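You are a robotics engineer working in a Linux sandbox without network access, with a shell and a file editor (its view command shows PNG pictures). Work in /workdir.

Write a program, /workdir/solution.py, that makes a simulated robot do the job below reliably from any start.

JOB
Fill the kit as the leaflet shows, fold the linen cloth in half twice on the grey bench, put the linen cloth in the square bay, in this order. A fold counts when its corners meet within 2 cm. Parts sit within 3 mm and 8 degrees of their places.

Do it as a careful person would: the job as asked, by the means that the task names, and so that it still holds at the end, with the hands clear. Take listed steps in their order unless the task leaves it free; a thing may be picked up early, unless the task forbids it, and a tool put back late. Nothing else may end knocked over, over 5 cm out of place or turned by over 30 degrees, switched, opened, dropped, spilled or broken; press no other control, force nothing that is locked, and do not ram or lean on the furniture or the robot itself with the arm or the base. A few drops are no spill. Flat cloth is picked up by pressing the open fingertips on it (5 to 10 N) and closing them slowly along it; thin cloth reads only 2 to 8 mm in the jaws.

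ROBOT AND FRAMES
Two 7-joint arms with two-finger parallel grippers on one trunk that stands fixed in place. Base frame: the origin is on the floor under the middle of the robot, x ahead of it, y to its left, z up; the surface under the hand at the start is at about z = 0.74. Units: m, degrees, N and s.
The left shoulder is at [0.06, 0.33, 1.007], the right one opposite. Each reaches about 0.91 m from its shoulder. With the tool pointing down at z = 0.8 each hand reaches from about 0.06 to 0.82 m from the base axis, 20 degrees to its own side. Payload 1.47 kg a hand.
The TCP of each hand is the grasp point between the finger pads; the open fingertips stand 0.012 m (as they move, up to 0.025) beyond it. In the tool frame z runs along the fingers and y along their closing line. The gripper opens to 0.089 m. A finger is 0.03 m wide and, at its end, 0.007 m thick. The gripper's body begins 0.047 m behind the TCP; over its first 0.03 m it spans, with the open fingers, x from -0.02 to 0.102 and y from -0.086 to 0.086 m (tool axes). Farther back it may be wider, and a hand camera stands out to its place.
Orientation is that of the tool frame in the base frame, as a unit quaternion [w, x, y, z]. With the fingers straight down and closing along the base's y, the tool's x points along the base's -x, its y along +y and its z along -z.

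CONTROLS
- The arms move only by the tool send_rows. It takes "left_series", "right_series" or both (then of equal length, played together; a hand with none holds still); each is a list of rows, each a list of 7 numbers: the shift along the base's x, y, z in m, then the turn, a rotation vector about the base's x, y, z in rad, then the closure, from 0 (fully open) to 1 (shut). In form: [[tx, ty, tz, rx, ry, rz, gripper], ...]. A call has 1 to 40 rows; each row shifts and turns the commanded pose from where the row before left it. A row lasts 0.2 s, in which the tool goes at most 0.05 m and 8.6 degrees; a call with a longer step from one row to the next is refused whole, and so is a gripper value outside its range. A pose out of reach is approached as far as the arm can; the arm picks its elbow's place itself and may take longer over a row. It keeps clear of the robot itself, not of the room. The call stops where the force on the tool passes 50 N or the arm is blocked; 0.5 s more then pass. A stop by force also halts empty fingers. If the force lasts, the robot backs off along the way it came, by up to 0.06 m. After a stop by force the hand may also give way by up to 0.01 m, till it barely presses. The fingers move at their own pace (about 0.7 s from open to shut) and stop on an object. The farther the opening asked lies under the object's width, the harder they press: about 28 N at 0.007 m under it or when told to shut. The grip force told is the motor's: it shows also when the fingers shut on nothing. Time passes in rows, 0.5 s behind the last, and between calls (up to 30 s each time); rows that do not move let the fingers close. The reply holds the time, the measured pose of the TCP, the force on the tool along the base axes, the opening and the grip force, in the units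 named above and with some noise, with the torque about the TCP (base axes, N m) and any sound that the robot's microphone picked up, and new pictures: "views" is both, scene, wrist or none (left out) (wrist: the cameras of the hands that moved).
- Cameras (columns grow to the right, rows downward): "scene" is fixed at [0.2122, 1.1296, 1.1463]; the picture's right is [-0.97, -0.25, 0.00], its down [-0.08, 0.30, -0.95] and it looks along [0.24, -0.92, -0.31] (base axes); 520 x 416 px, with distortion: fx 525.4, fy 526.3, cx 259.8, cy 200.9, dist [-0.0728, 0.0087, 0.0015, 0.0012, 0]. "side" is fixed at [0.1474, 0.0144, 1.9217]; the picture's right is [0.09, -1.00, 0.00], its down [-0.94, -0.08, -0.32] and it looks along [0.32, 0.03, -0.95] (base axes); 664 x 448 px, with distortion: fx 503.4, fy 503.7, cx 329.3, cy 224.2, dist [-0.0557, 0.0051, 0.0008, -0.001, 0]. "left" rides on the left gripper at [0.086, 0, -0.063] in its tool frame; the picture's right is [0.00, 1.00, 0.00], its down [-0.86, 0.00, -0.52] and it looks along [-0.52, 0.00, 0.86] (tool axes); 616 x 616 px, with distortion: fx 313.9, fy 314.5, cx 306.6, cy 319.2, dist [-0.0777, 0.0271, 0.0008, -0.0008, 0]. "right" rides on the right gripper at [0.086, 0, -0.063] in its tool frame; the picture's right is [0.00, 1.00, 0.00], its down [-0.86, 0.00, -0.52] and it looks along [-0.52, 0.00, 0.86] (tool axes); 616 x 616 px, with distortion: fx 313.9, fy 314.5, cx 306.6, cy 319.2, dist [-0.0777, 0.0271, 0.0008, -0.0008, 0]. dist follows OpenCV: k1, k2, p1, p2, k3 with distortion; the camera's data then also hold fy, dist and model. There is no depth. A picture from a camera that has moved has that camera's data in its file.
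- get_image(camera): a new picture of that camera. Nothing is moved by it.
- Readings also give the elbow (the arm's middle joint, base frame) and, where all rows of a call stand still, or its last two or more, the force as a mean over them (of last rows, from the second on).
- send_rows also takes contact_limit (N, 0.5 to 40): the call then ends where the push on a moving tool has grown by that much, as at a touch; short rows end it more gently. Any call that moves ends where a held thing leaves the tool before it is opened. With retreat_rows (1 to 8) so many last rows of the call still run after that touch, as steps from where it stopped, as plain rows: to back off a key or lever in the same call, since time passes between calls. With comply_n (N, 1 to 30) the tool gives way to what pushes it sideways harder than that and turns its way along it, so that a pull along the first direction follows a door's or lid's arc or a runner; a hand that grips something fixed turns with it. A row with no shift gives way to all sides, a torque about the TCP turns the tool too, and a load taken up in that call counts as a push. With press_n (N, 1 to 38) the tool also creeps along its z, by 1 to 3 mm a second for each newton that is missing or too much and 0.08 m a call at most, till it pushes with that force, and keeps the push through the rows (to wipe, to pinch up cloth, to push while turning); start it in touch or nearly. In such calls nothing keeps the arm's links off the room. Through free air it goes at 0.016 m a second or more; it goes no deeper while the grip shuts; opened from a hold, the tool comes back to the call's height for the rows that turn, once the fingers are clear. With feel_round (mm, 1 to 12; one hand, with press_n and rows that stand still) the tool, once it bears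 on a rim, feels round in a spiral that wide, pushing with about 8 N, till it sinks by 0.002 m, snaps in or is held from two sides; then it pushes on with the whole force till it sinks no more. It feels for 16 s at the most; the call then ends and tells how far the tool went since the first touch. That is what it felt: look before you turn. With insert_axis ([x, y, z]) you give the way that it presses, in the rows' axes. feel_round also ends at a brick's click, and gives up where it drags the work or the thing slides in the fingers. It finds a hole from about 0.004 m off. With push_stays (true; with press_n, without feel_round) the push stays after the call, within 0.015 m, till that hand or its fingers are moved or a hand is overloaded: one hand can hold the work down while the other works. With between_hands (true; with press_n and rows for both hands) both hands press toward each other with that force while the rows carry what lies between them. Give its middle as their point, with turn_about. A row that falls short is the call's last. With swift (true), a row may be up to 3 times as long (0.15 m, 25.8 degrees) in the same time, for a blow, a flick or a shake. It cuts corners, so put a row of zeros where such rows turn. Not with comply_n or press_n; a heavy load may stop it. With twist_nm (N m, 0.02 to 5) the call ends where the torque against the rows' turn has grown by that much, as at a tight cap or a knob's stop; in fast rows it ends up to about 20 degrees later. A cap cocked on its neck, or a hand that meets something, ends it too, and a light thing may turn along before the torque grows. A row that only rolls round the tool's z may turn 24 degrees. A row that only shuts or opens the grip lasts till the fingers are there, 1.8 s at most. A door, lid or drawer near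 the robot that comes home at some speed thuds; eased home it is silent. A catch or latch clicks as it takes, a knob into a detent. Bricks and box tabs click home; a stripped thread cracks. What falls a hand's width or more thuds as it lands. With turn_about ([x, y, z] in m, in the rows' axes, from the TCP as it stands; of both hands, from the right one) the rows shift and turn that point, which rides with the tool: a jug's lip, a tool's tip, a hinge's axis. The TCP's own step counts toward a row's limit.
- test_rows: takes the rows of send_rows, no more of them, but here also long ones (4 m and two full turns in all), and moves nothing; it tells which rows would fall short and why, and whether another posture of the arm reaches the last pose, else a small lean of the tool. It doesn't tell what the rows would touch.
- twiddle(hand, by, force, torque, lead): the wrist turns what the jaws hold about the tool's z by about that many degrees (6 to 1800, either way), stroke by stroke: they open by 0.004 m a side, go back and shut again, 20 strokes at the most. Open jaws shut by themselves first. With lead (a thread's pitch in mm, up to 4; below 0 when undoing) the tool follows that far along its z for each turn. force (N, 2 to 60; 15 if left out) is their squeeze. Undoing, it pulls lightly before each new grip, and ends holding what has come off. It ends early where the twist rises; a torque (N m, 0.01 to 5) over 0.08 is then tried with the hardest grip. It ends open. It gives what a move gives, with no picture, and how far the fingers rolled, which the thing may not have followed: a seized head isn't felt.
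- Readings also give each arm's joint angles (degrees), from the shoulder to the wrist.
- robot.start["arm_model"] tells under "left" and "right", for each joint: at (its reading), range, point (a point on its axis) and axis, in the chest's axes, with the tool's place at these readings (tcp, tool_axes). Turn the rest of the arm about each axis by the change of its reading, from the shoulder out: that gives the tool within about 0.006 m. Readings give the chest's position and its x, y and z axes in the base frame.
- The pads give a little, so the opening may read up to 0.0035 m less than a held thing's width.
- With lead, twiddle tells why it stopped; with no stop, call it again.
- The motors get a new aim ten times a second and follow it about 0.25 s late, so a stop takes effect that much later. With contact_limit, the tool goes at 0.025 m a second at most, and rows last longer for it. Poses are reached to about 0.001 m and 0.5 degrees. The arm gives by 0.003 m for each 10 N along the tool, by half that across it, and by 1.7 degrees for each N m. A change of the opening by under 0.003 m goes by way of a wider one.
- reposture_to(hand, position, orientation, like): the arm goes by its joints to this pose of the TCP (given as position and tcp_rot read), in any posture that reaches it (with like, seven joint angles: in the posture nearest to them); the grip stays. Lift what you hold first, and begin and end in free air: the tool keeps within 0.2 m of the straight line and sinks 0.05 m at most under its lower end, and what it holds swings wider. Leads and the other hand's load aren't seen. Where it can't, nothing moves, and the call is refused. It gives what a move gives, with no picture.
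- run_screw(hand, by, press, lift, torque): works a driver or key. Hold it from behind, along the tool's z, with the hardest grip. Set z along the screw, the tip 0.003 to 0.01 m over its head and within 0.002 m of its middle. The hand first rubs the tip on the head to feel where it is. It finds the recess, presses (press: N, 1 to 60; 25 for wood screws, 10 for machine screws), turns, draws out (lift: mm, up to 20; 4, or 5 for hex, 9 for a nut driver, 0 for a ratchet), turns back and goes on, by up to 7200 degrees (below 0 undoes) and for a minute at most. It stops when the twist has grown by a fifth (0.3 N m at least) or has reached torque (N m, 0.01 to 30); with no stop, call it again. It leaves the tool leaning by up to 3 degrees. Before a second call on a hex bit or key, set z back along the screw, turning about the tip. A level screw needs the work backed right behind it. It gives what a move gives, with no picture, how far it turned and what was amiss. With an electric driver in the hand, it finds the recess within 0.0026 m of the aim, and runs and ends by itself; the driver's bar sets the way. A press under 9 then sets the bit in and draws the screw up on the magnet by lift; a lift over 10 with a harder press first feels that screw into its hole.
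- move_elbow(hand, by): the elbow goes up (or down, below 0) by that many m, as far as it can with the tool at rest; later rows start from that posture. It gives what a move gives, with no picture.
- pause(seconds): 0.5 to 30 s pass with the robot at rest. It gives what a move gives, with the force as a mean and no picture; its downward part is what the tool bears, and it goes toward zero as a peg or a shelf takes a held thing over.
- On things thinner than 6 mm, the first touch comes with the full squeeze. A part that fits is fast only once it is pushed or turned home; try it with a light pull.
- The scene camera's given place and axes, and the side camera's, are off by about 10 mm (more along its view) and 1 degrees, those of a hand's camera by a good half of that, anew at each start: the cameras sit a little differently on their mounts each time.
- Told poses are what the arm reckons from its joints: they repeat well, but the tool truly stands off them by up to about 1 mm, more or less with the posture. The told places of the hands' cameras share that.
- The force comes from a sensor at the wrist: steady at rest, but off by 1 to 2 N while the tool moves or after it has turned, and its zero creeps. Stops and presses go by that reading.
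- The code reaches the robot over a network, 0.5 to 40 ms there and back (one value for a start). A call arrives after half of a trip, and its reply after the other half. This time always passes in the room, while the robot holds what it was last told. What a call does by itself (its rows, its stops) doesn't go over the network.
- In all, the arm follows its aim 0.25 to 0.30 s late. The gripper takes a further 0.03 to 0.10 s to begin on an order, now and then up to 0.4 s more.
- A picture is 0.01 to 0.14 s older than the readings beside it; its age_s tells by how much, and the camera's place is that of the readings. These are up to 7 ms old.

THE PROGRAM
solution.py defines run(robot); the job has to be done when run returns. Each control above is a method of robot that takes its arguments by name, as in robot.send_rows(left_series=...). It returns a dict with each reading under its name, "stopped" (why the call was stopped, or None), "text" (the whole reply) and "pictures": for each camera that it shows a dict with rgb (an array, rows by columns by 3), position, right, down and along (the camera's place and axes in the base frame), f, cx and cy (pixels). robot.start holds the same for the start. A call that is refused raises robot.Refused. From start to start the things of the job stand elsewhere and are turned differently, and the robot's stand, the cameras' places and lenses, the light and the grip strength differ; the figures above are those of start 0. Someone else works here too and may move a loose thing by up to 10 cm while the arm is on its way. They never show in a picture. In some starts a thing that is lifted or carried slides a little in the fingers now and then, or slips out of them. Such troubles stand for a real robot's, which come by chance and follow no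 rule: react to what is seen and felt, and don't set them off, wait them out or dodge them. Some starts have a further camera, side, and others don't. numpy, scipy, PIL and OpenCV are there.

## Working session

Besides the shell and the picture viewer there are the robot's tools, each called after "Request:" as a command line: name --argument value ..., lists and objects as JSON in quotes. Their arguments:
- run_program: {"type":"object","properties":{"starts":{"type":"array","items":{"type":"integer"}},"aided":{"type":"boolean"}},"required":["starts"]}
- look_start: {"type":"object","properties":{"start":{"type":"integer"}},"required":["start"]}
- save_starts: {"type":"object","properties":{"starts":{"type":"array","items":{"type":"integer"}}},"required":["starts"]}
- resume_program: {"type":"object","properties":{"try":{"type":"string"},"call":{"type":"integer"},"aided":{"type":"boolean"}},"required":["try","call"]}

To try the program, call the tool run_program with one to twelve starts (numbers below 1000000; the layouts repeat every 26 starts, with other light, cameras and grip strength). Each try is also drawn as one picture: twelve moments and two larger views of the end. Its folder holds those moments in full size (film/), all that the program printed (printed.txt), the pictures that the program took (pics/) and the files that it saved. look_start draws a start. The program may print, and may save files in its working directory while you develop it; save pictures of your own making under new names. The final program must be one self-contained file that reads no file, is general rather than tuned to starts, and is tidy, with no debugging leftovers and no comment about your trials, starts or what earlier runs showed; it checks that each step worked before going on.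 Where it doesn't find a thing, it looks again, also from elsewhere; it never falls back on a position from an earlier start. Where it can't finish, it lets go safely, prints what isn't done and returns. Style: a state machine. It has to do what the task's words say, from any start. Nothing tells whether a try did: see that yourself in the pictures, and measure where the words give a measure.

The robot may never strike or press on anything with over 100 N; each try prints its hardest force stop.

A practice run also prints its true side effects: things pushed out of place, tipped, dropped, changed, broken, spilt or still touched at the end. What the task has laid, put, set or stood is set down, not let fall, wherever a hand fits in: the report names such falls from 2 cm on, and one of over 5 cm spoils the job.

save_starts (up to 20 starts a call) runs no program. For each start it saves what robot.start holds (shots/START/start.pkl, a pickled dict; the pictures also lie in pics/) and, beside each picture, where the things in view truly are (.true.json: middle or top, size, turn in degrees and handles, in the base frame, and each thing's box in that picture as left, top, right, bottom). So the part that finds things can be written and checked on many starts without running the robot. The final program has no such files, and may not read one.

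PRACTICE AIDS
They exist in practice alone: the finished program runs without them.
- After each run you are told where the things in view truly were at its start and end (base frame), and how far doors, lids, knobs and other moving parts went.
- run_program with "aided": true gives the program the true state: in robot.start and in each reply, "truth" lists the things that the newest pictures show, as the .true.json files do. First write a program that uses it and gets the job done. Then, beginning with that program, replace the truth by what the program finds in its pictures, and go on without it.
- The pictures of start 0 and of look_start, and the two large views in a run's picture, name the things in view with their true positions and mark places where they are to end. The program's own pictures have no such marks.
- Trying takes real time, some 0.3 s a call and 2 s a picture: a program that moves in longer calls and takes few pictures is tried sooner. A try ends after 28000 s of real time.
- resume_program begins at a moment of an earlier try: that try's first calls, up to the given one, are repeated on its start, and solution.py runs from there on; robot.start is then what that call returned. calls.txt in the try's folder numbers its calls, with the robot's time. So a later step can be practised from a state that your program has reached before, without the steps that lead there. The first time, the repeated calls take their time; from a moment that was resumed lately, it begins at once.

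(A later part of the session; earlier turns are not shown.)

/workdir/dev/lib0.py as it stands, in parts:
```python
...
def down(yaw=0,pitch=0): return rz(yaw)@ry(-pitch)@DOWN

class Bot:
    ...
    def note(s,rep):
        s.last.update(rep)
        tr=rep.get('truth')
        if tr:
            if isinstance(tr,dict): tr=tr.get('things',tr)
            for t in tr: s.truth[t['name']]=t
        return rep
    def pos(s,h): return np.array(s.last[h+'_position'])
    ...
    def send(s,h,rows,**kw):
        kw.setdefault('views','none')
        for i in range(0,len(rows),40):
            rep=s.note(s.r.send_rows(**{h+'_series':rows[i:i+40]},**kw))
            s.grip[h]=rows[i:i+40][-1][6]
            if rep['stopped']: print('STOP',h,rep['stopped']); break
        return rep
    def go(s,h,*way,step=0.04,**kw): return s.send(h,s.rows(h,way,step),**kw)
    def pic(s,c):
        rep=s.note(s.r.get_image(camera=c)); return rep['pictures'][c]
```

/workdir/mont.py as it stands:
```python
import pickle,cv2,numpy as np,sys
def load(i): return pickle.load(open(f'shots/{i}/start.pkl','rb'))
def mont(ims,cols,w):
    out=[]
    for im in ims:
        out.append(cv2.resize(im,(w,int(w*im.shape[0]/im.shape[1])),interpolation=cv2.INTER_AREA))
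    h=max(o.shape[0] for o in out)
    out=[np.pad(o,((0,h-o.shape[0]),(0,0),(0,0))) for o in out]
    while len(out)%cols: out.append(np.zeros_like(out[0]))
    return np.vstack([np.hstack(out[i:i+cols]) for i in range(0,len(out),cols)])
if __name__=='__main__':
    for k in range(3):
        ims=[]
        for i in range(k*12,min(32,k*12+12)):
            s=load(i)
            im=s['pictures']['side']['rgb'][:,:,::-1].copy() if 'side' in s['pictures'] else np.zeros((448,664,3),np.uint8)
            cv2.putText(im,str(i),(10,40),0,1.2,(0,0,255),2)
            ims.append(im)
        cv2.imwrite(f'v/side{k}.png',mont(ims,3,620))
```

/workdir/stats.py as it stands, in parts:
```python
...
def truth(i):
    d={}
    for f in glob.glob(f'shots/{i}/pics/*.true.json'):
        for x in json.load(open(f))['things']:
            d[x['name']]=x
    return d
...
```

View /workdir/v/a.png

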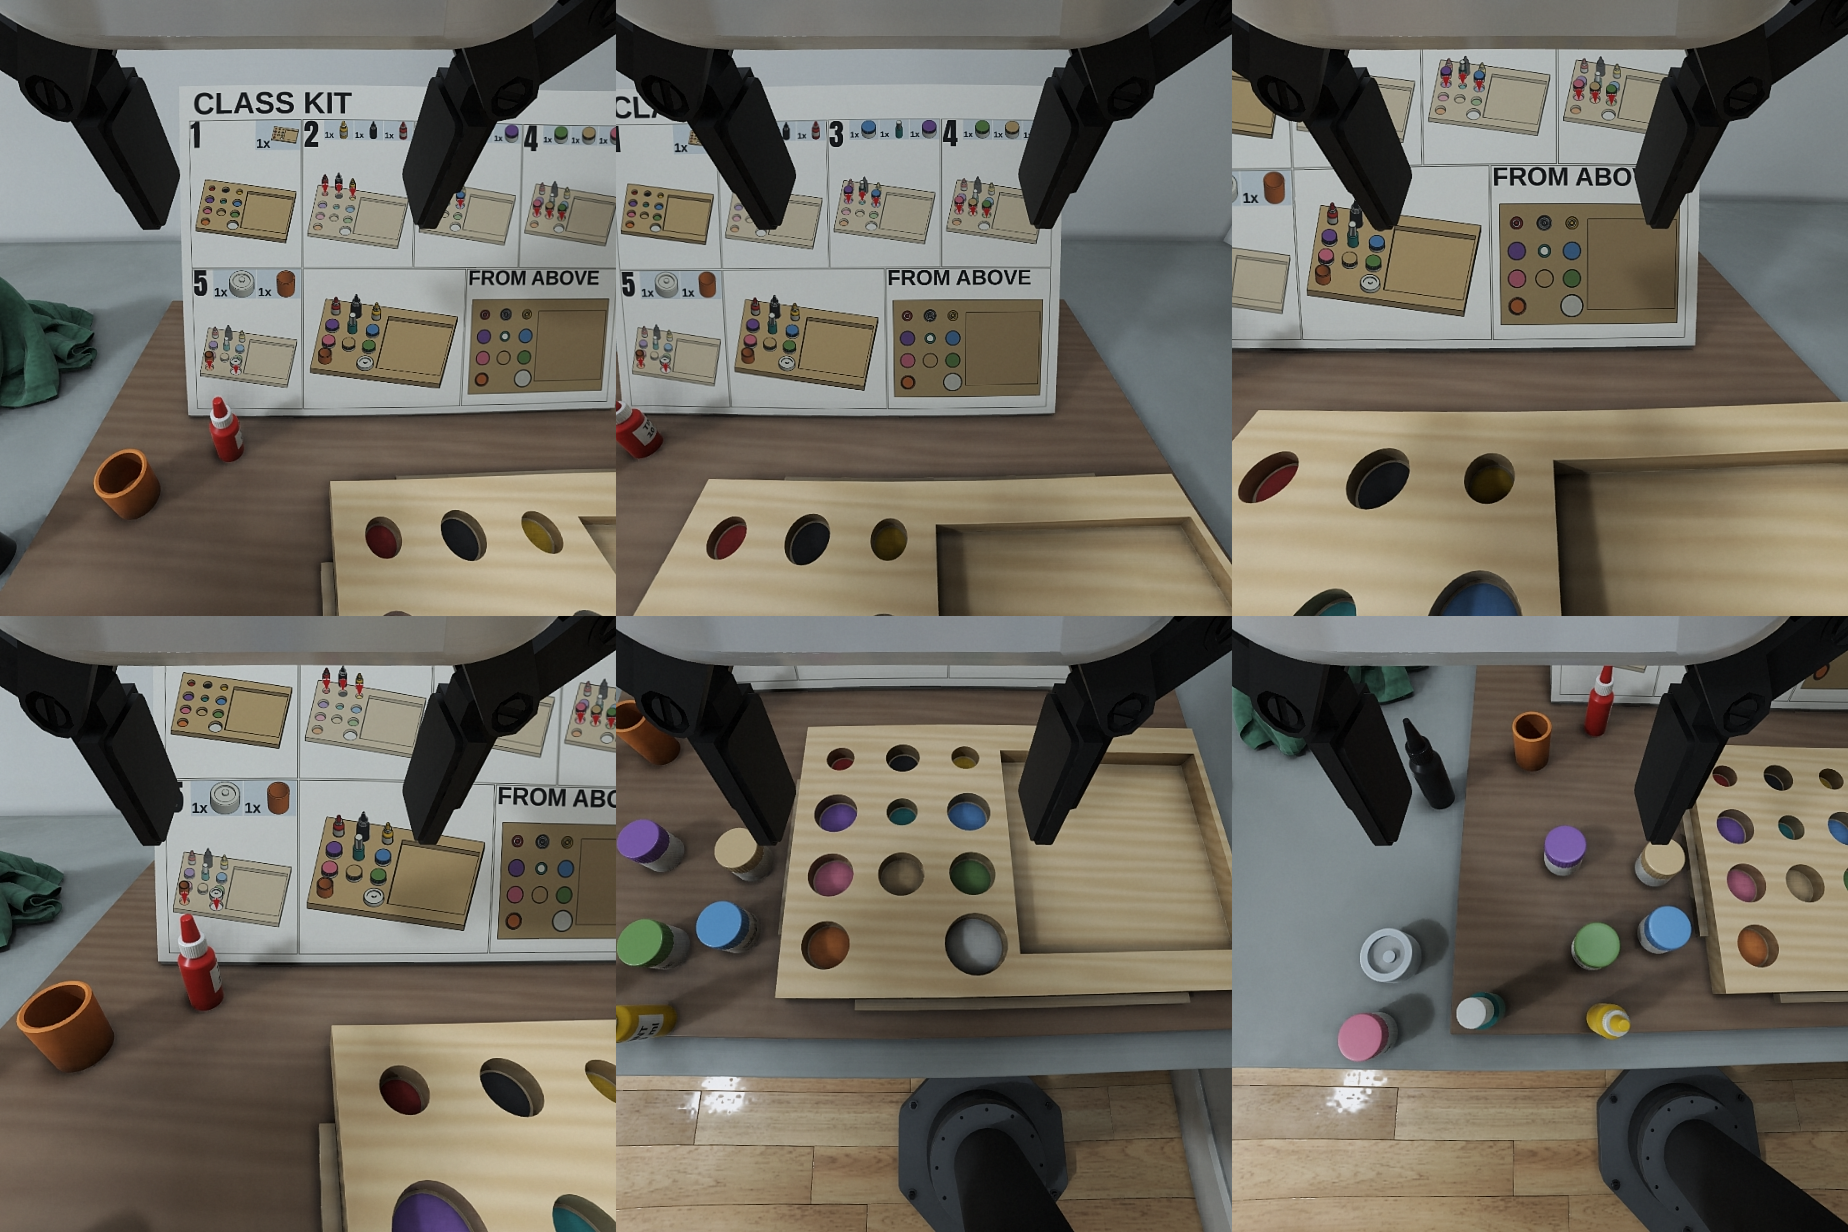

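View /workdir/v/b.png

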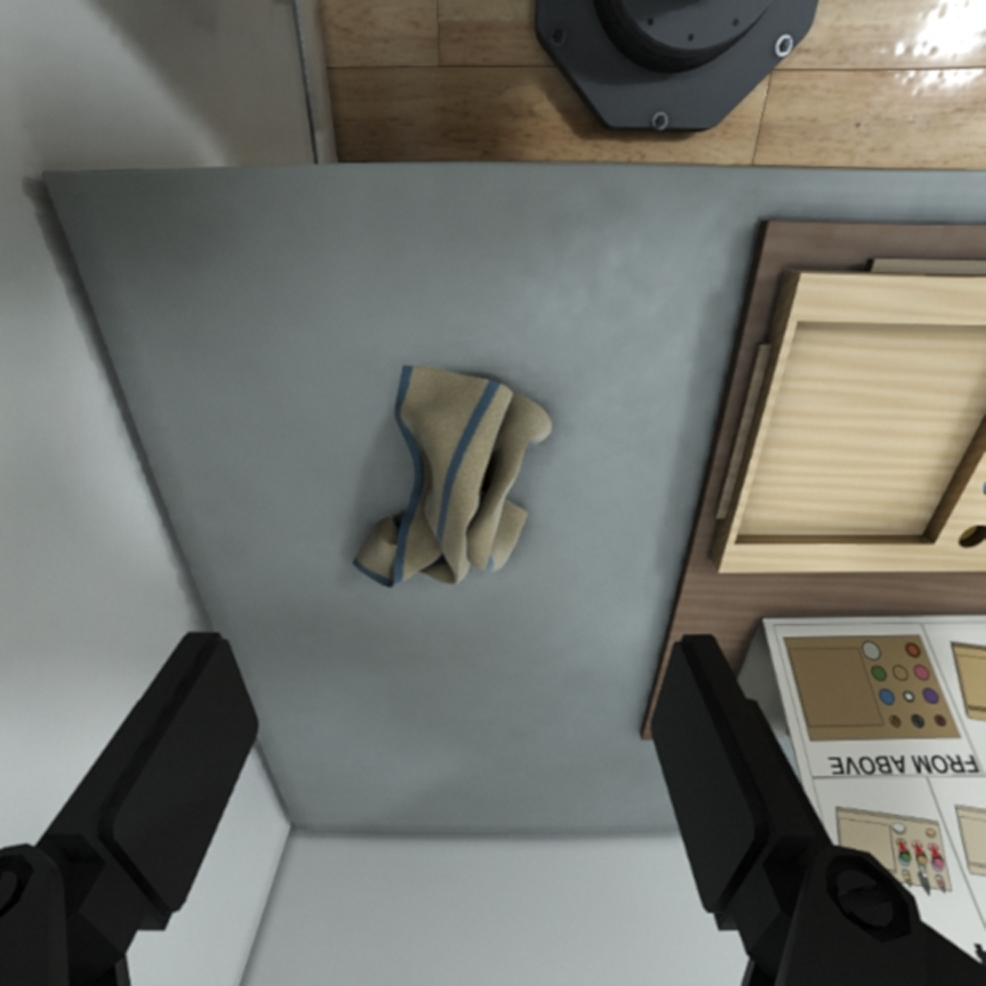

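```bash
cd /workdir; cat > dev/e2.py <<'E'
np.set_printoptions(precision=4,suppress=True,linewidth=200)
def run(robot):
    b=Bot(robot); t0=time.time(); h='right'
    def show(tag,rep): print(tag,'rt',round(time.time()-t0,1),'t',rep['t'],rep[h+'_position'],'F',rep[h+'_contact_force'],'open',rep[h+'_opening'],rep[h+'_gripper_force'],'J',rep[h+'_joint angles'],rep['stopped'], [l for l in rep['text'].split('\n') if not l.startswith(('left_','right_','chest','t:'))])
    def cloth():
        c=b.truth['linen cloth']; print('  cloth',c['own_corners'],c['lies_open'],c['top_z']); return np.array(c['own_corners'])
    C=cloth()
    show('l',b.go('left',([0.40,0.3,1.07],down(-60)),([0.42,0.0,1.0],down(-90,35)))) if 0 else None
    show('a',b.go(h,([0.50,-0.25,1.0],down(-60)),([0.53,-0.36,0.92],down(-90,-10))))
    show('l',b.go('left',([0.40,0.4,1.07],down(-60)),([0.48,0.05,0.95],down(-90,25))))
    b.pic('right'); b.pic('left')
    p=np.array([0.476,-0.345,0.80])
    show('b',b.go(h,(p,down(-60),0.6)))
    show('b',b.go(h,(p-[0,0,0.025],None,0.6)))
    b.pic('right')
    show('c',b.go(h,(p-[0,0,0.05],None,0.6),step=0.005,contact_limit=3))
    show('d',b.send(h,[[0,0,0,0,0,0,0.6]]*3+[[0,0,0,0,0,0,g] for g in np.linspace(0.6,1,12)],press_n=7))
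    b.pic('right')
    show('e',b.go(h,(b.pos(h)+[0,0,0.03],None),step=0.01))
    b.pic('right'); b.pic('left'); cloth()
    show('f',b.go(h,([0.5,-0.33,1.22],down(-90)),step=0.025))
    b.pic('right'); b.pic('left'); b.pic('scene'); cloth()
    show('g',b.go(h,([0.72,-0.33,1.18],None),([0.72,-0.33,1.10],None),([0.42,-0.33,0.79],None),step=0.025))
    b.pic('left'); cloth()
    show('h',b.go(h,([0.42,-0.33,0.775],None),(None,None,0.5),(None,None,0.5),(None,None,0.5),([0.42,-0.33,0.85],None),([0.55,-0.35,0.97],down(-90,-15),0),step=0.025))
    b.pic('right'); b.pic('left'); cloth()
    show('z',b.last)
E
cat dev/lib0.py dev/kin.py dev/e2.py > solution.py; cat > sheet.py <<'E'
import sys,glob,cv2,numpy as np,os
from mont import mont
# usage: sheet.py rundir out cols width [patterns...]
d,out,cols,w=sys.argv[1],sys.argv[2],int(sys.argv[3]),int(sys.argv[4])
fs=[]
for p in sys.argv[5:] or ['pics/*.png']:
    fs+=sorted(glob.glob(os.path.join(d,p)))
fs=[f for f in fs if not os.path.basename(f).startswith('000_')]
ims=[]
for f in fs:
    im=cv2.imread(f); cv2.putText(im,os.path.basename(f)[:-4],(5,25),0,0.9,(0,0,255),2); ims.append(im)
cv2.imwrite(out,mont(ims,cols,w)); print(len(ims))
E
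```

```text
(no output)
```

Request:
run_program --starts '[0]' --aided true

```text
start 0: the program ran to its end; ended at 33 s after 22 calls; force stops 0; side effects: none; picture: runs/004_start0/film.png
truly, at the start (base frame, m): green gel jar middle [0.432, 0.355, 0.766], turned -100.0 degrees; blue gel jar middle [0.445, 0.298, 0.766], turned 0.0 degrees; pink gel jar middle [0.364, 0.533, 0.754], turned -78.0 degrees; purple gel jar middle [0.515, 0.377, 0.766], turned 95.0 degrees; beige gel jar middle [0.505, 0.295, 0.766], turned 107.0 degrees; ring mould middle [0.427, 0.523, 0.751], turned 147.0 degrees; mixing beaker middle [0.626, 0.405, 0.772], turned 27.0 degrees; gloss bottle middle [0.385, 0.438, 0.791], turned 125.0 degrees; yellow tint bottle middle [0.377, 0.35, 0.787], turned -49.0 degrees; red tint bottle middle [0.666, 0.339, 0.787], turned 37.0 degrees; small resin bottle middle [0.588, 0.497, 0.787], turned 167.0 degrees; linen cloth middle [0.571, -0.324, 0.76], its own corners [[0.644, -0.424, 0.741], [0.592, -0.345, 0.741], [0.525, -0.253, 0.741], [0.463, -0.361, 0.741]], 25% lying open; grey bench top [0.735, 0.205, 0.74], turned -90.0 degrees; square bay top [0.512, -0.006, 0.757], turned -90.0 degrees; class kit middle [0.512, 0.077, 0.762], turned -90.0 degrees; kit board middle [0.63, 0.175, 0.75], turned -90.0 degrees
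truly, at the end (base frame, m): green gel jar middle [0.432, 0.355, 0.766], turned -100.0 degrees; blue gel jar middle [0.445, 0.298, 0.766], turned 0.0 degrees; pink gel jar middle [0.364, 0.533, 0.754], turned -78.0 degrees; purple gel jar middle [0.515, 0.377, 0.766], turned 95.0 degrees; beige gel jar middle [0.505, 0.295, 0.766], turned 107.0 degrees; ring mould middle [0.427, 0.523, 0.751], turned 147.0 degrees; mixing beaker middle [0.626, 0.405, 0.772], turned 27.0 degrees; gloss bottle middle [0.385, 0.438, 0.791], turned 125.0 degrees; yellow tint bottle middle [0.377, 0.35, 0.787], turned -49.0 degrees; red tint bottle middle [0.666, 0.339, 0.787], turned 37.0 degrees; small resin bottle middle [0.588, 0.497, 0.787], turned 167.0 degrees; linen cloth middle [0.527, -0.331, 0.755], its own corners [[0.47, -0.375, 0.741], [0.599, -0.362, 0.741], [0.543, -0.279, 0.741], [0.408, -0.348, 0.741]], 32% lying open; grey bench top [0.735, 0.205, 0.74], turned -90.0 degrees; square bay top [0.512, -0.006, 0.757], turned -90.0 degrees; class kit middle [0.512, 0.077, 0.762], turned -90.0 degrees; kit board middle [0.63, 0.175, 0.75], turned -90.0 degrees
, 3.5, 29.1, -124.5] None ["right joints allow a turn about the tool's z of: [340.0, -50.0]"]
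STOP right stopped in row 4 (right hand): the force on the tool changed by as much as was asked; the commanded pose now lies on the row's line, as far along as the tool got
c rt 10.6 t 11.7 [0.476, -0.3453, 0.7659] F [-0.1, -0.1, 0.7] open 0.0355 0.2 J [6.4, 12.7, -8.1, 140.2, 3.9, 27.4, -124.7] stopped in row 4 (right hand): the force on the tool changed by as much as was asked; the commanded pose now lies on the row's line, as far along as the tool got ["right joints allow a turn about the tool's z of: [340.0, -60.0]", "stopped in row 4 (right hand): the force on the tool changed by as much as was asked; the commanded pose now lies on the row's line, as far along as the tool got"]
d rt 19.8 t 17.1 [0.4782, -0.3449, 0.7658] F [-0.1, 0.8, 7.4] open 0.002 27.7 J [6.3, 12.9, -7.9, 139.9, 3.7, 27.3, -124.7] None ["right joints allow a turn about the tool's z of: [340.0, -60.0]"]
e rt 23.9 t 18.5 [0.4765, -0.3455, 0.7923] F [0.0, 0.2, 0.1] open 0.002 27.8 J [6.5, 8.4, -8.4, 139.9, 2.2, 31.7, -123.6] None ["right joints allow a turn about the tool's z of: [340.0, -50.0]"]
  cloth [[0.644, -0.424, 0.741], [0.592, -0.345, 0.741], [0.526, -0.253, 0.741], [0.476, -0.354, 0.763]] 0.27 0.803
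f rt 36.7 t 22.8 [0.4995, -0.3288, 1.22] F [-0.1, -0.5, 0.3] open 0.002 27.9 J [6.1, 0.6, -6.0, 73.5, 0.0, 106.0, -89.8] None ["right joints allow a turn about the tool's z of: [260.0, -80.0]"]
  cloth [[0.429, -0.417, 0.987], [0.54, -0.355, 0.868], [0.549, -0.303, 0.981], [0.494, -0.335, 1.191]] 0.14 1.204
g rt 42.6 t 24.6 [0.6142, -0.3294, 1.198] F [0.1, -0.3, -0.2] open 0.002 27.7 J [1.1, 40.0, -5.4, 18.1, 4.2, 122.0, -90.9] None ['right hand out of reach, approached as far as the arm can: row 5 (row 5: the arm is stretched; short by 0.009 m and 0.0 degrees)', "right joints allow a turn about the tool's z of: [270.0, -80.0]"]
  cloth [[0.523, -0.38, 0.967], [0.65, -0.351, 0.845], [0.646, -0.273, 0.955], [0.609, -0.336, 1.168]] 0.15 1.182
h rt 56.4 t 32.4 [0.5496, -0.3491, 0.9696] F [-0.4, -0.3, 0.4] open 0.0887 0.1 J [2.5, 5.5, -11.6, 110.6, 17.2, 67.5, -106.3] None ["right joints allow a turn about the tool's z of: [280.0, -70.0]"]
  cloth [[0.47, -0.375, 0.741], [0.599, -0.362, 0.741], [0.543, -0.279, 0.741], [0.408, -0.348, 0.741]] 0.32 0.798
z rt 58.0 t 32.4 [0.5496, -0.3491, 0.9696] F [-0.4, -0.3, 0.4] open 0.0887 0.1 J [2.5, 5.5, -11.6, 110.6, 17.2, 67.5, -106.3] None ['taken']
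```

```bash
cd /workdir; python3 sheet.py runs/004_start0 v/a.png 4 480
```

```text
12
```

View /workdir/v/a.png

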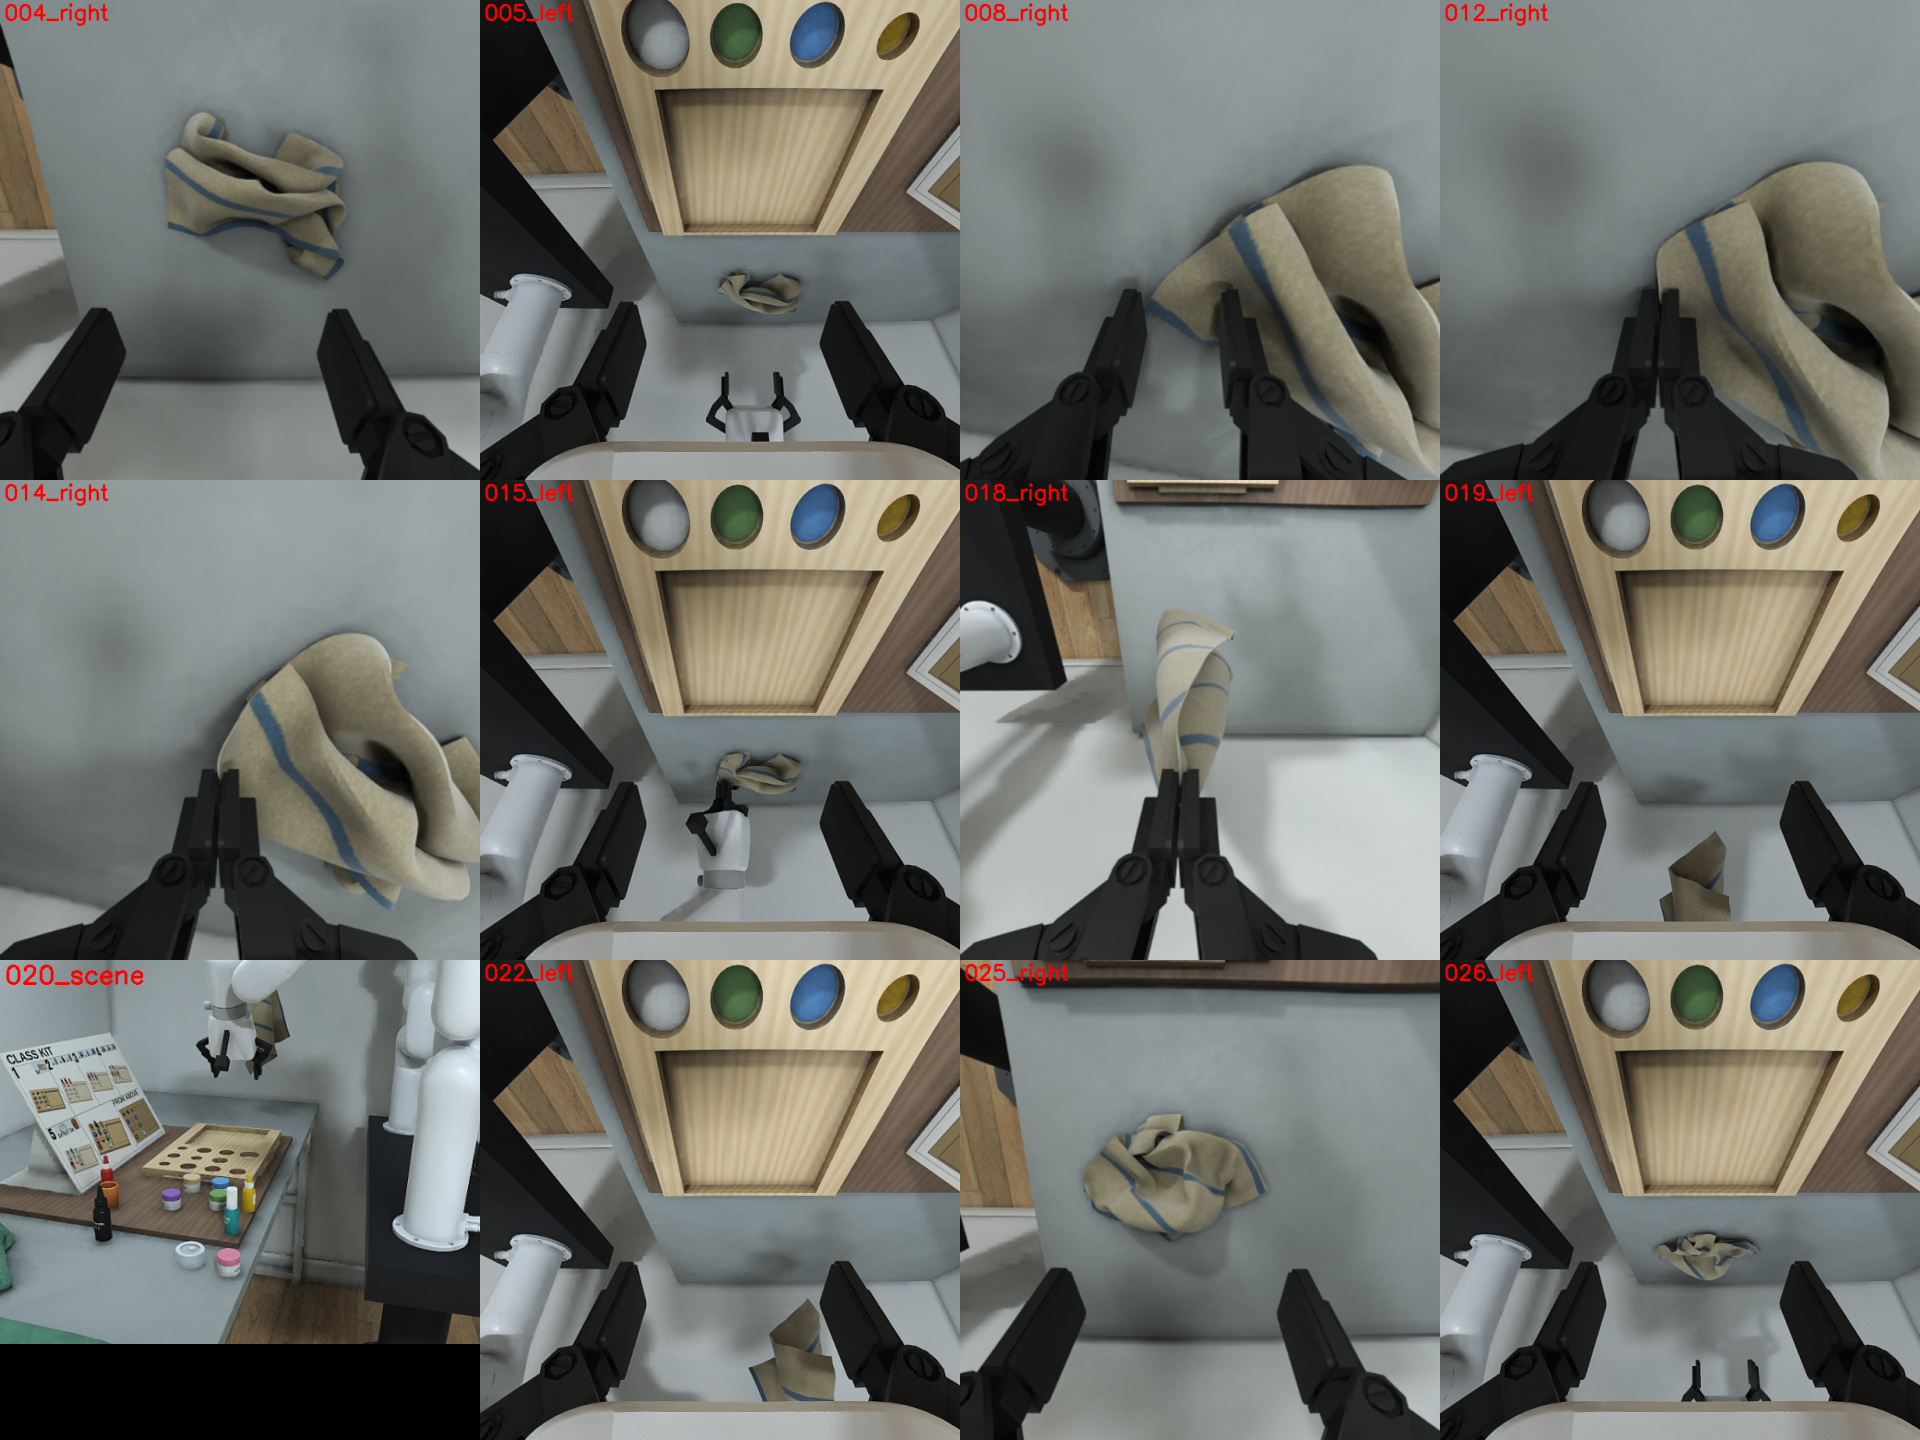

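```bash
cd /workdir; cat > dev/cl0.py <<'E'
np.set_printoptions(precision=3,suppress=True,linewidth=200)
ZT=0.74
def unit(v): v=np.array(v,float); return v/np.linalg.norm(v)
def yaw_for(close_dir,lo=-200):
    # tool y at yaw psi = (-sin psi, cos psi)
    psi=np.degrees(np.arctan2(-close_dir[0],close_dir[1]))
    return (psi-lo)%180+lo
class Cl(Bot):
    def corners(s,tag=''):
        c=s.truth['linen cloth']; print(tag,'t',s.last['t'],'cloth',c['own_corners'],c['lies_open'],c['top_z']); return np.array(c['own_corners'])
    def centre(s): return np.array(s.truth['linen cloth']['centre'])
    def pinch(s,h,p,yaw,g=0.6,n=7,R=None):
        R=down(yaw) if R is None else R
        q=s.pos(h)
        s.go(h,([q[0],q[1],max(q[2],0.85)],None),([p[0],p[1],0.85],R,g),([p[0],p[1],0.768],None,g))
        rep=s.send(h,[[0,0,0,0,0,0,g]]*3+[[0,0,0,0,0,0,x] for x in np.linspace(g,1,10)],press_n=n)
        print('  pinch',np.array(p[:2]),round(yaw),'z',rep[h+'_position'][2],'open',rep[h+'_opening'])
        return rep[h+'_opening']
    def release(s,h,g=0.6):
        s.go(h,(None,None,g),(None,None,g),(s.pos(h)+[0,0,0.08],None,g),step=0.02)
    def look(s,c=None,z=0.97):
        c=s.centre() if c is None else c
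        s.go('right',([c[0],c[1]-0.02,z],down(-90,-15),0)); return s.pic('right')
E
cat > dev/e3.py <<'E'
def run(robot):
    b=Cl(robot); h='right'
    K=np.array(b.truth['class kit']['centre']); yc=K[1]-0.40; x0=K[0]-0.167
    b.go(h,([0.50,-0.25,1.0],down(-60)))
    C=b.corners(); i=3
    for it in range(6):
        C=b.corners(); d=unit((b.centre()-C[i])[:2])
        yaw=yaw_for(d)
        b.pinch(h,C[i,:2]+d*0.018,yaw)
        p=b.pos(h)
        Y=[-90,-180,-90,-135,-45,-90][it]
        b.go(h,(p+[0,0,0.05],None),([0.62,yc,1.13],down(Y)),step=0.03)
        b.corners('hang')
        b.go(h,([0.68,yc,1.085],None),([0.60,yc,0.97],None),([x0+0.08,yc,0.80],None),([x0+0.03,yc,0.775],None),step=0.025)
        b.release(h); b.look(); b.corners('laid')
        i=(i+2)%4
E
cat dev/lib0.py dev/kin.py dev/cl0.py dev/e3.py > solution.py
```

```text
(no output)
```

Request:
run_program --starts '[0]' --aided true

```text
start 0: the program ran to its end; ended at 127 s after 43 calls; force stops 0; side effects: none; picture: runs/005_start0/film.png
truly, at the start (base frame, m): green gel jar middle [0.432, 0.355, 0.766], turned -100.0 degrees; blue gel jar middle [0.445, 0.298, 0.766], turned 0.0 degrees; pink gel jar middle [0.364, 0.533, 0.754], turned -78.0 degrees; purple gel jar middle [0.515, 0.377, 0.766], turned 95.0 degrees; beige gel jar middle [0.505, 0.295, 0.766], turned 107.0 degrees; ring mould middle [0.427, 0.523, 0.751], turned 147.0 degrees; mixing beaker middle [0.626, 0.405, 0.772], turned 27.0 degrees; gloss bottle middle [0.385, 0.438, 0.791], turned 125.0 degrees; yellow tint bottle middle [0.377, 0.35, 0.787], turned -49.0 degrees; red tint bottle middle [0.666, 0.339, 0.787], turned 37.0 degrees; small resin bottle middle [0.588, 0.497,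 0.787], turned 167.0 degrees; linen cloth middle [0.571, -0.324, 0.76], its own corners [[0.644, -0.424, 0.741], [0.592, -0.345, 0.741], [0.525, -0.253, 0.741], [0.463, -0.361, 0.741]], 25% lying open; grey bench top [0.735, 0.205, 0.74], turned -90.0 degrees; square bay top [0.512, -0.006, 0.757], turned -90.0 degrees; class kit middle [0.512, 0.077, 0.762], turned -90.0 degrees; kit board middle [0.63, 0.175, 0.75], turned -90.0 degrees
truly, at the end (base frame, m): green gel jar middle [0.432, 0.355, 0.766], turned -100.0 degrees; blue gel jar middle [0.445, 0.298, 0.766], turned 0.0 degrees; pink gel jar middle [0.364, 0.533, 0.754], turned -78.0 degrees; purple gel jar middle [0.515, 0.377, 0.766], turned 95.0 degrees; beige gel jar middle [0.505, 0.295, 0.766], turned 107.0 degrees; ring mould middle [0.427, 0.523, 0.751], turned 147.0 degrees; mixing beaker middle [0.626, 0.405, 0.772], turned 27.0 degrees; gloss bottle middle [0.385, 0.438, 0.791], turned 125.0 degrees; yellow tint bottle middle [0.377, 0.35, 0.787], turned -49.0 degrees; red tint bottle middle [0.666, 0.339, 0.787], turned 37.0 degrees; small resin bottle middle [0.588, 0.497, 0.787], turned 167.0 degrees; linen cloth middle [0.476, -0.316, 0.75], its own corners [[0.412, -0.414, 0.766], [0.479, -0.274, 0.744], [0.598, -0.297, 0.741], [0.566, -0.39, 0.742]], 45% lying open; grey bench top [0.735, 0.205, 0.74], turned -90.0 degrees; square bay top [0.512, -0.006, 0.757], turned -90.0 degrees; folded green t-shirt middle [0.499, 0.857, 0.771], turned -89.0 degrees; folded green t-shirt middle [0.508, 0.862, 0.75], turned -91.0 degrees
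cloth [[0.644, -0.424, 0.741], [0.592, -0.345, 0.741], [0.525, -0.253, 0.741], [0.463, -0.361, 0.741]] 0.25 0.806
  pinch [ 0.48  -0.355] -71 z 0.766 open 0.002
hang t 17.9 cloth [[0.62, -0.419, 0.885], [0.651, -0.275, 0.776], [0.63, -0.346, 0.908], [0.617, -0.319, 1.101]] 0.16 1.12
laid t 26.4 cloth [[0.579, -0.436, 0.749], [0.655, -0.256, 0.741], [0.539, -0.372, 0.741], [0.363, -0.317, 0.74]] 0.57 0.77
 t 26.4 cloth [[0.579, -0.436, 0.749], [0.655, -0.256, 0.741], [0.539, -0.372, 0.741], [0.363, -0.317, 0.74]] 0.57 0.77
  pinch [ 0.638 -0.261] -73 z 0.7667 open 0.002
hang t 37.6 cloth [[0.505, -0.293, 0.946], [0.62, -0.332, 1.059], [0.63, -0.355, 0.87], [0.637, -0.318, 0.804]] 0.14 1.11
laid t 47.7 cloth [[0.432, -0.29, 0.741], [0.411, -0.336, 0.744], [0.629, -0.293, 0.742], [0.642, -0.336, 0.759]] 0.46 0.764
 t 47.7 cloth [[0.432, -0.29, 0.741], [0.411, -0.336, 0.744], [0.629, -0.293, 0.742], [0.642, -0.336, 0.759]] 0.46 0.764
  pinch [ 0.624 -0.333] -100 z 0.7661 open 0.002
hang t 58.2 cloth [[0.612, -0.328, 0.876], [0.644, -0.26, 0.792], [0.585, -0.317, 0.913], [0.618, -0.318, 1.103]] 0.14 1.117
laid t 67.1 cloth [[0.528, -0.379, 0.752], [0.658, -0.31, 0.741], [0.443, -0.315, 0.741], [0.371, -0.311, 0.755]] 0.42 0.779
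 t 67.1 cloth [[0.528, -0.379, 0.752], [0.658, -0.31, 0.741], [0.443, -0.315, 0.741], [0.371, -0.311, 0.755]] 0.42 0.779
  pinch [ 0.64 -0.31] -91 z 0.7659 open 0.0025
hang t 80.9 cloth [[0.614, -0.432, 0.904], [0.621, -0.321, 1.101], [0.689, -0.323, 0.859], [0.549, -0.319, 0.785]] 0.17 1.119
laid t 89.8 cloth [[0.556, -0.411, 0.741], [0.393, -0.331, 0.763], [0.608, -0.29, 0.751], [0.617, -0.31, 0.749]] 0.49 0.776
 t 89.8 cloth [[0.556, -0.411, 0.741], [0.393, -0.331, 0.763], [0.608, -0.29, 0.751], [0.617, -0.31, 0.749]] 0.49 0.776
  pinch [ 0.599 -0.313] -81 z 0.7667 open 0.004
hang t 98.6 cloth [[0.661, -0.35, 0.908], [0.609, -0.343, 0.881], [0.603, -0.305, 1.106], [0.623, -0.319, 1.088]] 0.12 1.116
laid t 107.6 cloth [[0.564, -0.418, 0.747], [0.568, -0.317, 0.749], [0.329, -0.316, 0.75], [0.39, -0.311, 0.743]] 0.49 0.771
 t 107.6 cloth [[0.564, -0.418, 0.747], [0.568, -0.317, 0.749], [0.329, -0.316, 0.75], [0.39, -0.311, 0.743]] 0.49 0.771
  pinch [ 0.55  -0.316] -94 z 0.7665 open 0.002
hang t 117.9 cloth [[0.672, -0.369, 1.063], [0.645, -0.264, 0.99], [0.643, -0.302, 0.831], [0.627, -0.375, 0.894]] 0.14 1.114
laid t 126.5 cloth [[0.412, -0.414, 0.766], [0.479, -0.274, 0.744], [0.598, -0.297, 0.741], [0.566, -0.39, 0.742]] 0.45 0.771
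```

```bash
cd /workdir; d=$(ls -d runs/* | tail -1); cat $d/printed.txt; python3 sheet.py $d v/a.png 3 480
```

```text
 t 2.3 cloth [[0.644, -0.424, 0.741], [0.592, -0.345, 0.741], [0.525, -0.253, 0.741], [0.463, -0.361, 0.741]] 0.25 0.806
 t 2.3 cloth [[0.644, -0.424, 0.741], [0.592, -0.345, 0.741], [0.525, -0.253, 0.741], [0.463, -0.361, 0.741]] 0.25 0.806
  pinch [ 0.48  -0.355] -71 z 0.766 open 0.002
hang t 17.9 cloth [[0.62, -0.419, 0.885], [0.651, -0.275, 0.776], [0.63, -0.346, 0.908], [0.617, -0.319, 1.101]] 0.16 1.12
laid t 26.4 cloth [[0.579, -0.436, 0.749], [0.655, -0.256, 0.741], [0.539, -0.372, 0.741], [0.363, -0.317, 0.74]] 0.57 0.77
 t 26.4 cloth [[0.579, -0.436, 0.749], [0.655, -0.256, 0.741], [0.539, -0.372, 0.741], [0.363, -0.317, 0.74]] 0.57 0.77
  pinch [ 0.638 -0.261] -73 z 0.7667 open 0.002
hang t 37.6 cloth [[0.505, -0.293, 0.946], [0.62, -0.332, 1.059], [0.63, -0.355, 0.87], [0.637, -0.318, 0.804]] 0.14 1.11
laid t 47.7 cloth [[0.432, -0.29, 0.741], [0.411, -0.336, 0.744], [0.629, -0.293, 0.742], [0.642, -0.336, 0.759]] 0.46 0.764
 t 47.7 cloth [[0.432, -0.29, 0.741], [0.411, -0.336, 0.744], [0.629, -0.293, 0.742], [0.642, -0.336, 0.759]] 0.46 0.764
  pinch [ 0.624 -0.333] -100 z 0.7661 open 0.002
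hang t 58.2 cloth [[0.612, -0.328, 0.876], [0.644, -0.26, 0.792], [0.585, -0.317, 0.913], [0.618, -0.318, 1.103]] 0.14 1.117
laid t 67.1 cloth [[0.528, -0.379, 0.752], [0.658, -0.31, 0.741], [0.443, -0.315, 0.741], [0.371, -0.311, 0.755]] 0.42 0.779
 t 67.1 cloth [[0.528, -0.379, 0.752], [0.658, -0.31, 0.741], [0.443, -0.315, 0.741], [0.371, -0.311, 0.755]] 0.42 0.779
  pinch [ 0.64 -0.31] -91 z 0.7659 open 0.0025
hang t 80.9 cloth [[0.614, -0.432, 0.904], [0.621, -0.321, 1.101], [0.689, -0.323, 0.859], [0.549, -0.319, 0.785]] 0.17 1.119
laid t 89.8 cloth [[0.556, -0.411, 0.741], [0.393, -0.331, 0.763], [0.608, -0.29, 0.751], [0.617, -0.31, 0.749]] 0.49 0.776
 t 89.8 cloth [[0.556, -0.411, 0.741], [0.393, -0.331, 0.763], [0.608, -0.29, 0.751], [0.617, -0.31, 0.749]] 0.49 0.776
  pinch [ 0.599 -0.313] -81 z 0.7667 open 0.004
hang t 98.6 cloth [[0.661, -0.35, 0.908], [0.609, -0.343, 0.881], [0.603, -0.305, 1.106], [0.623, -0.319, 1.088]] 0.12 1.116
laid t 107.6 cloth [[0.564, -0.418, 0.747], [0.568, -0.317, 0.749], [0.329, -0.316, 0.75], [0.39, -0.311, 0.743]] 0.49 0.771
 t 107.6 cloth [[0.564, -0.418, 0.747], [0.568, -0.317, 0.749], [0.329, -0.316, 0.75], [0.39, -0.311, 0.743]] 0.49 0.771
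  pinch [ 0.55  -0.316] -94 z 0.7665 open 0.002
hang t 117.9 cloth [[0.672, -0.369, 1.063], [0.645, -0.264, 0.99], [0.643, -0.302, 0.831], [0.627, -0.375, 0.894]] 0.14 1.114
laid t 126.5 cloth [[0.412, -0.414, 0.766], [0.479, -0.274, 0.744], [0.598, -0.297, 0.741], [0.566, -0.39, 0.742]] 0.45 0.771
6
```

View /workdir/v/a.png

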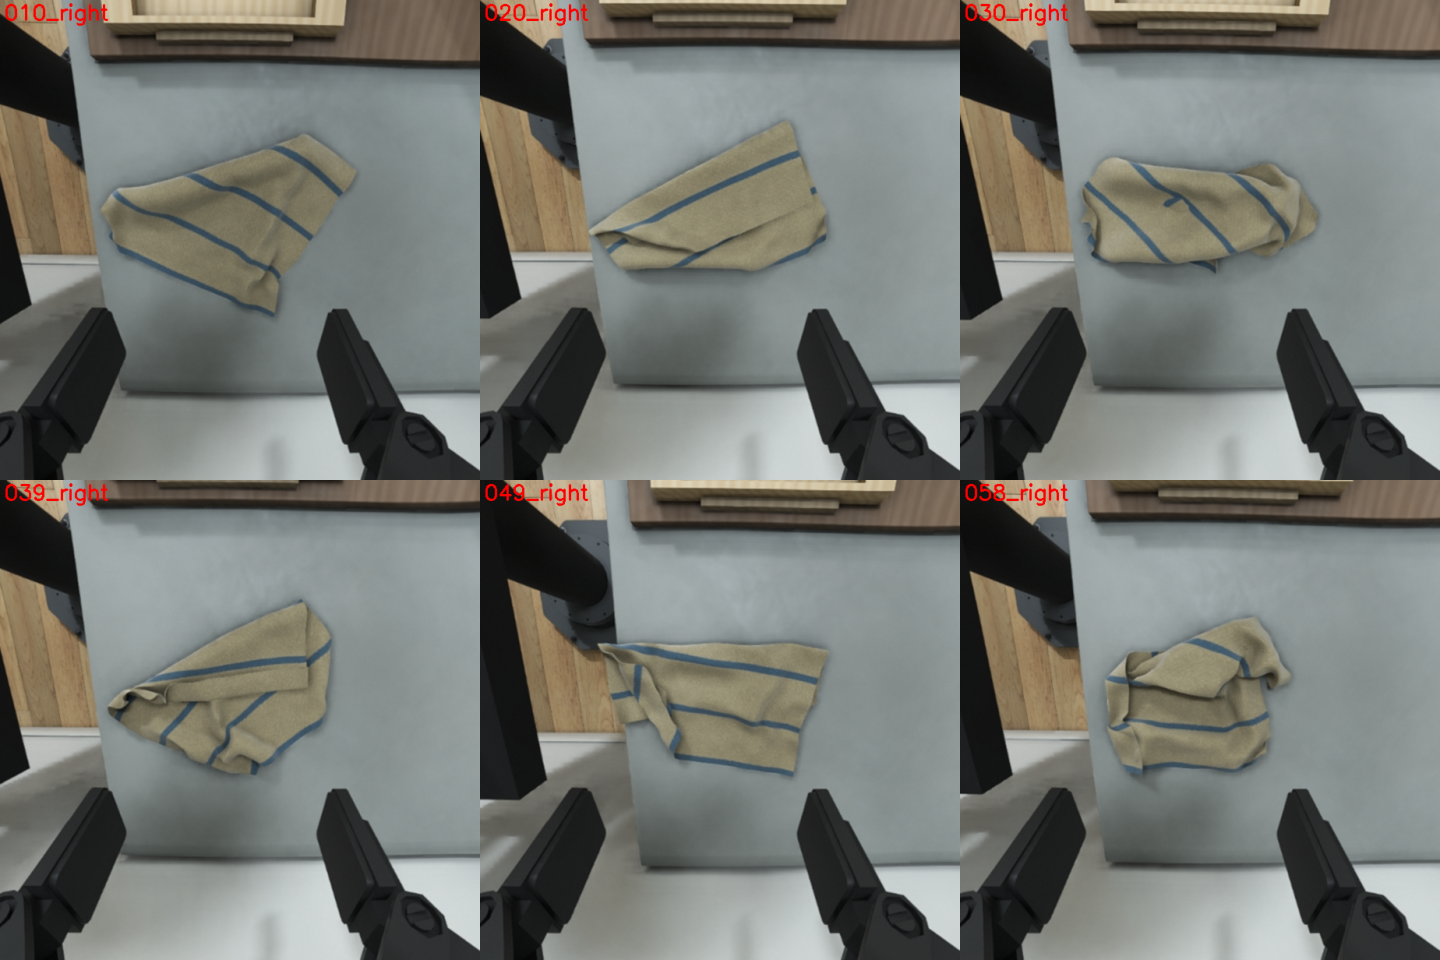

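```bash
cd /workdir; cat > dev/cl0.py <<'E'
np.set_printoptions(precision=3,suppress=True,linewidth=200)
ZT=0.74
def unit(v): v=np.array(v,float); return v/np.linalg.norm(v)
def yaw_for(close_dir,lo=-200):
    psi=np.degrees(np.arctan2(-close_dir[0],close_dir[1]))
    return (psi-lo)%180+lo
def tool(z,x):
    z=unit(z); x=unit(np.array(x,float)-np.dot(x,z)*z); return np.array([x,np.cross(z,x),z]).T
def tip(p,R): return np.array(p,float)-0.025*R[:,2]
class Cl(Bot):
    def send(s,h,rows,**kw):
        rep=Bot.send(s,h,rows,**kw); s.odd(rep); return rep
    def odd(s,rep):
        o=[l for l in rep['text'].split('\n') if not l.startswith(('left_','right_','chest','t:')) and 'joints allow' not in l]
        if o: print('  !',rep['t'],o)
    def both(s,wl,wr,ns,**kw):
        ser={}
        for h,way in (('left',wl),('right',wr)):
            p,R,g=s.pos(h),s.R(h),s.grip[h]; out=[]
            for w,n in zip(way,ns):
                p2=np.array(w[0],float) if w[0] is not None else p
                R2=w[1] if len(w)>1 and w[1] is not None else R
                g2=w[2] if len(w)>2 and w[2] is not None else g
                rv=Rot.from_matrix(R2@R.T).as_rotvec()
                for i in range(n): out.append([float(v) for v in (*((p2-p)/n),*(rv/n),g+(g2-g)*(i+1)/n)])
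                p,R,g=p2,R2,g2
            ser[h]=out; s.grip[h]=g
        for i in range(0,sum(ns),40):
            rep=s.note(s.r.send_rows(left_series=ser['left'][i:i+40],right_series=ser['right'][i:i+40],views='none',**kw)); s.odd(rep)
        return rep
    def corners(s,tag=None):
        c=s.truth['linen cloth']
        if tag: print(tag,'t',s.last['t'],c['own_corners'],c['lies_open'],c['top_z'])
        return np.array(c['own_corners'])
    def centre(s): return np.array(s.truth['linen cloth']['centre'])
    def pinch(s,h,p,R,g=0.6,n=7,zt=ZT,rows=10):
        q=s.pos(h); low=0.015*abs(R[2,0])
        t=tip([p[0],p[1],zt+0.003+low],R)
        s.go(h,([q[0],q[1],max(q[2],0.85)],None),([t[0],t[1],0.85],R,g),(t,None,g))
        rep=s.send(h,[[0,0,0,0,0,0,g]]*3+[[0,0,0,0,0,0,x] for x in np.linspace(g,1,rows)],press_n=n,insert_axis=[0,0,-1])
        print('  pinch',h,np.array(p[:2]),'z',rep[h+'_position'][2],'open',rep[h+'_opening'],rep[h+'_contact_force'])
        return rep[h+'_opening']
    def release(s,h,g=0.6):
        s.go(h,(None,None,g),(None,None,g),(s.pos(h)+[0,0,0.08],None,g),step=0.02)
    def look(s,c=None,z=0.97):
        c=s.centre() if c is None else c
        s.go('right',([c[0],c[1],z],down(-180,-25),0)); return s.pic('right')
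    def J(s): print('  J',s.last['left_joint angles'],s.last['right_joint angles'],s.last['right_elbow'])
E
cat > dev/e4.py <<'E'
def run(robot):
    b=Cl(robot); h='right'
    K=np.array(b.truth['class kit']['centre']); yb=K[1]-0.197; x0=K[0]-0.167
    b.go(h,([0.50,-0.25,1.0],down(-60)))
    b.go('left',([0.45,0.45,1.08],down(-80)),([0.45,0.3,1.08],down(-160)),([0.45,yb+0.12,1.02],down(-250,-45)))
    i=3
    C=b.corners('s'); d=unit((b.centre()-C[i])[:2])
    b.pinch(h,C[i,:2]+d*0.018,down(yaw_for(d)))
    H=np.array([x0+0.12,yb-0.18,1.15])
    b.go(h,(b.pos(h)+[0,0,0.05],None),(H,down(-180)),step=0.03)
    robot.pause(seconds=2); b.pic('left')
    C=b.corners('hang')
    j=max((0,2),key=lambda k:np.linalg.norm((C[k]-H)[:2])); a=np.degrees(np.arctan2(*(C[j]-H)[1::-1]))
    t=(110-a+180)%360-180; print('turn',j,a,t)
    t=np.clip(t,-160,160)
    b.go(h,(H,down(-180+t/2)),(H,down(-180+t))); b.note(robot.pause(seconds=2)); b.pic('left')
    C=b.corners('hang2')
    out=unit([*(C[j]-C[(j+2)%4])[:2],0]); out=unit([*(C[j]-H)[:2],0])
    R=tool(-out*np.sin(1.0)+[0,0,-np.cos(1.0)],[0,0,1])
    P=C[j]+[0,0,0.012]-0.005*R[:,2]
    b.go('left',(P-0.08*R[:,2],R,0.3)); b.pic('left'); b.J()
    b.go('left',(P,R,0.3),step=0.02); b.pic('left'); b.corners('near')
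    b.go('left',(None,None,1),(None,None,1),(None,None,1)); print(b.last['left_opening']); b.pic('left'); b.corners('held')
    RL=down(-270,-35); RR=down(-90,0)
    yl=yb-0.04; yr=yl-0.215
    L=lambda x,z:(tip([x,yl,z],RL),RL); Rr=lambda x,z:(tip([x,yr,z],RR),RR)
    b.both([L(x0+0.2,1.05)],[Rr(x0+0.2,1.05)],[25]); b.corners('up'); b.pic('scene'); b.pic('side'); b.J()
    b.both([L(x0+0.28,1.0),L(x0+0.28,0.97),L(x0+0.18,0.86),L(x0+0.07,0.775),L(x0+0.03,0.755)],[Rr(x0+0.28,1.0),Rr(x0+0.28,0.97),Rr(x0+0.18,0.86),Rr(x0+0.07,0.775),Rr(x0+0.03,0.755)],[6,3,7,7,3]); b.corners('laid')
    b.both([(None,None,0.6),(None,None),L(x0,0.85)],[(None,None,0.6),(None,None),Rr(x0,0.85)],[2,2,4]); b.corners('free')
    b.go('left',([0.42,yb+0.15,1.0],None)); b.look()
E
cat dev/lib0.py dev/kin.py dev/cl0.py dev/e4.py > solution.py; cat > last.sh <<'E'
#!/bin/bash
# last.sh cols width [patterns]
cd /workdir; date; d=$(ls -d runs/* | sort -V | tail -1); echo $d; c=${1:-4}; w=${2:-400}; shift; shift; python3 sheet.py $d v/a.png $c $w "$@"
E
chmod +x last.sh
```

```text
(no output)
```

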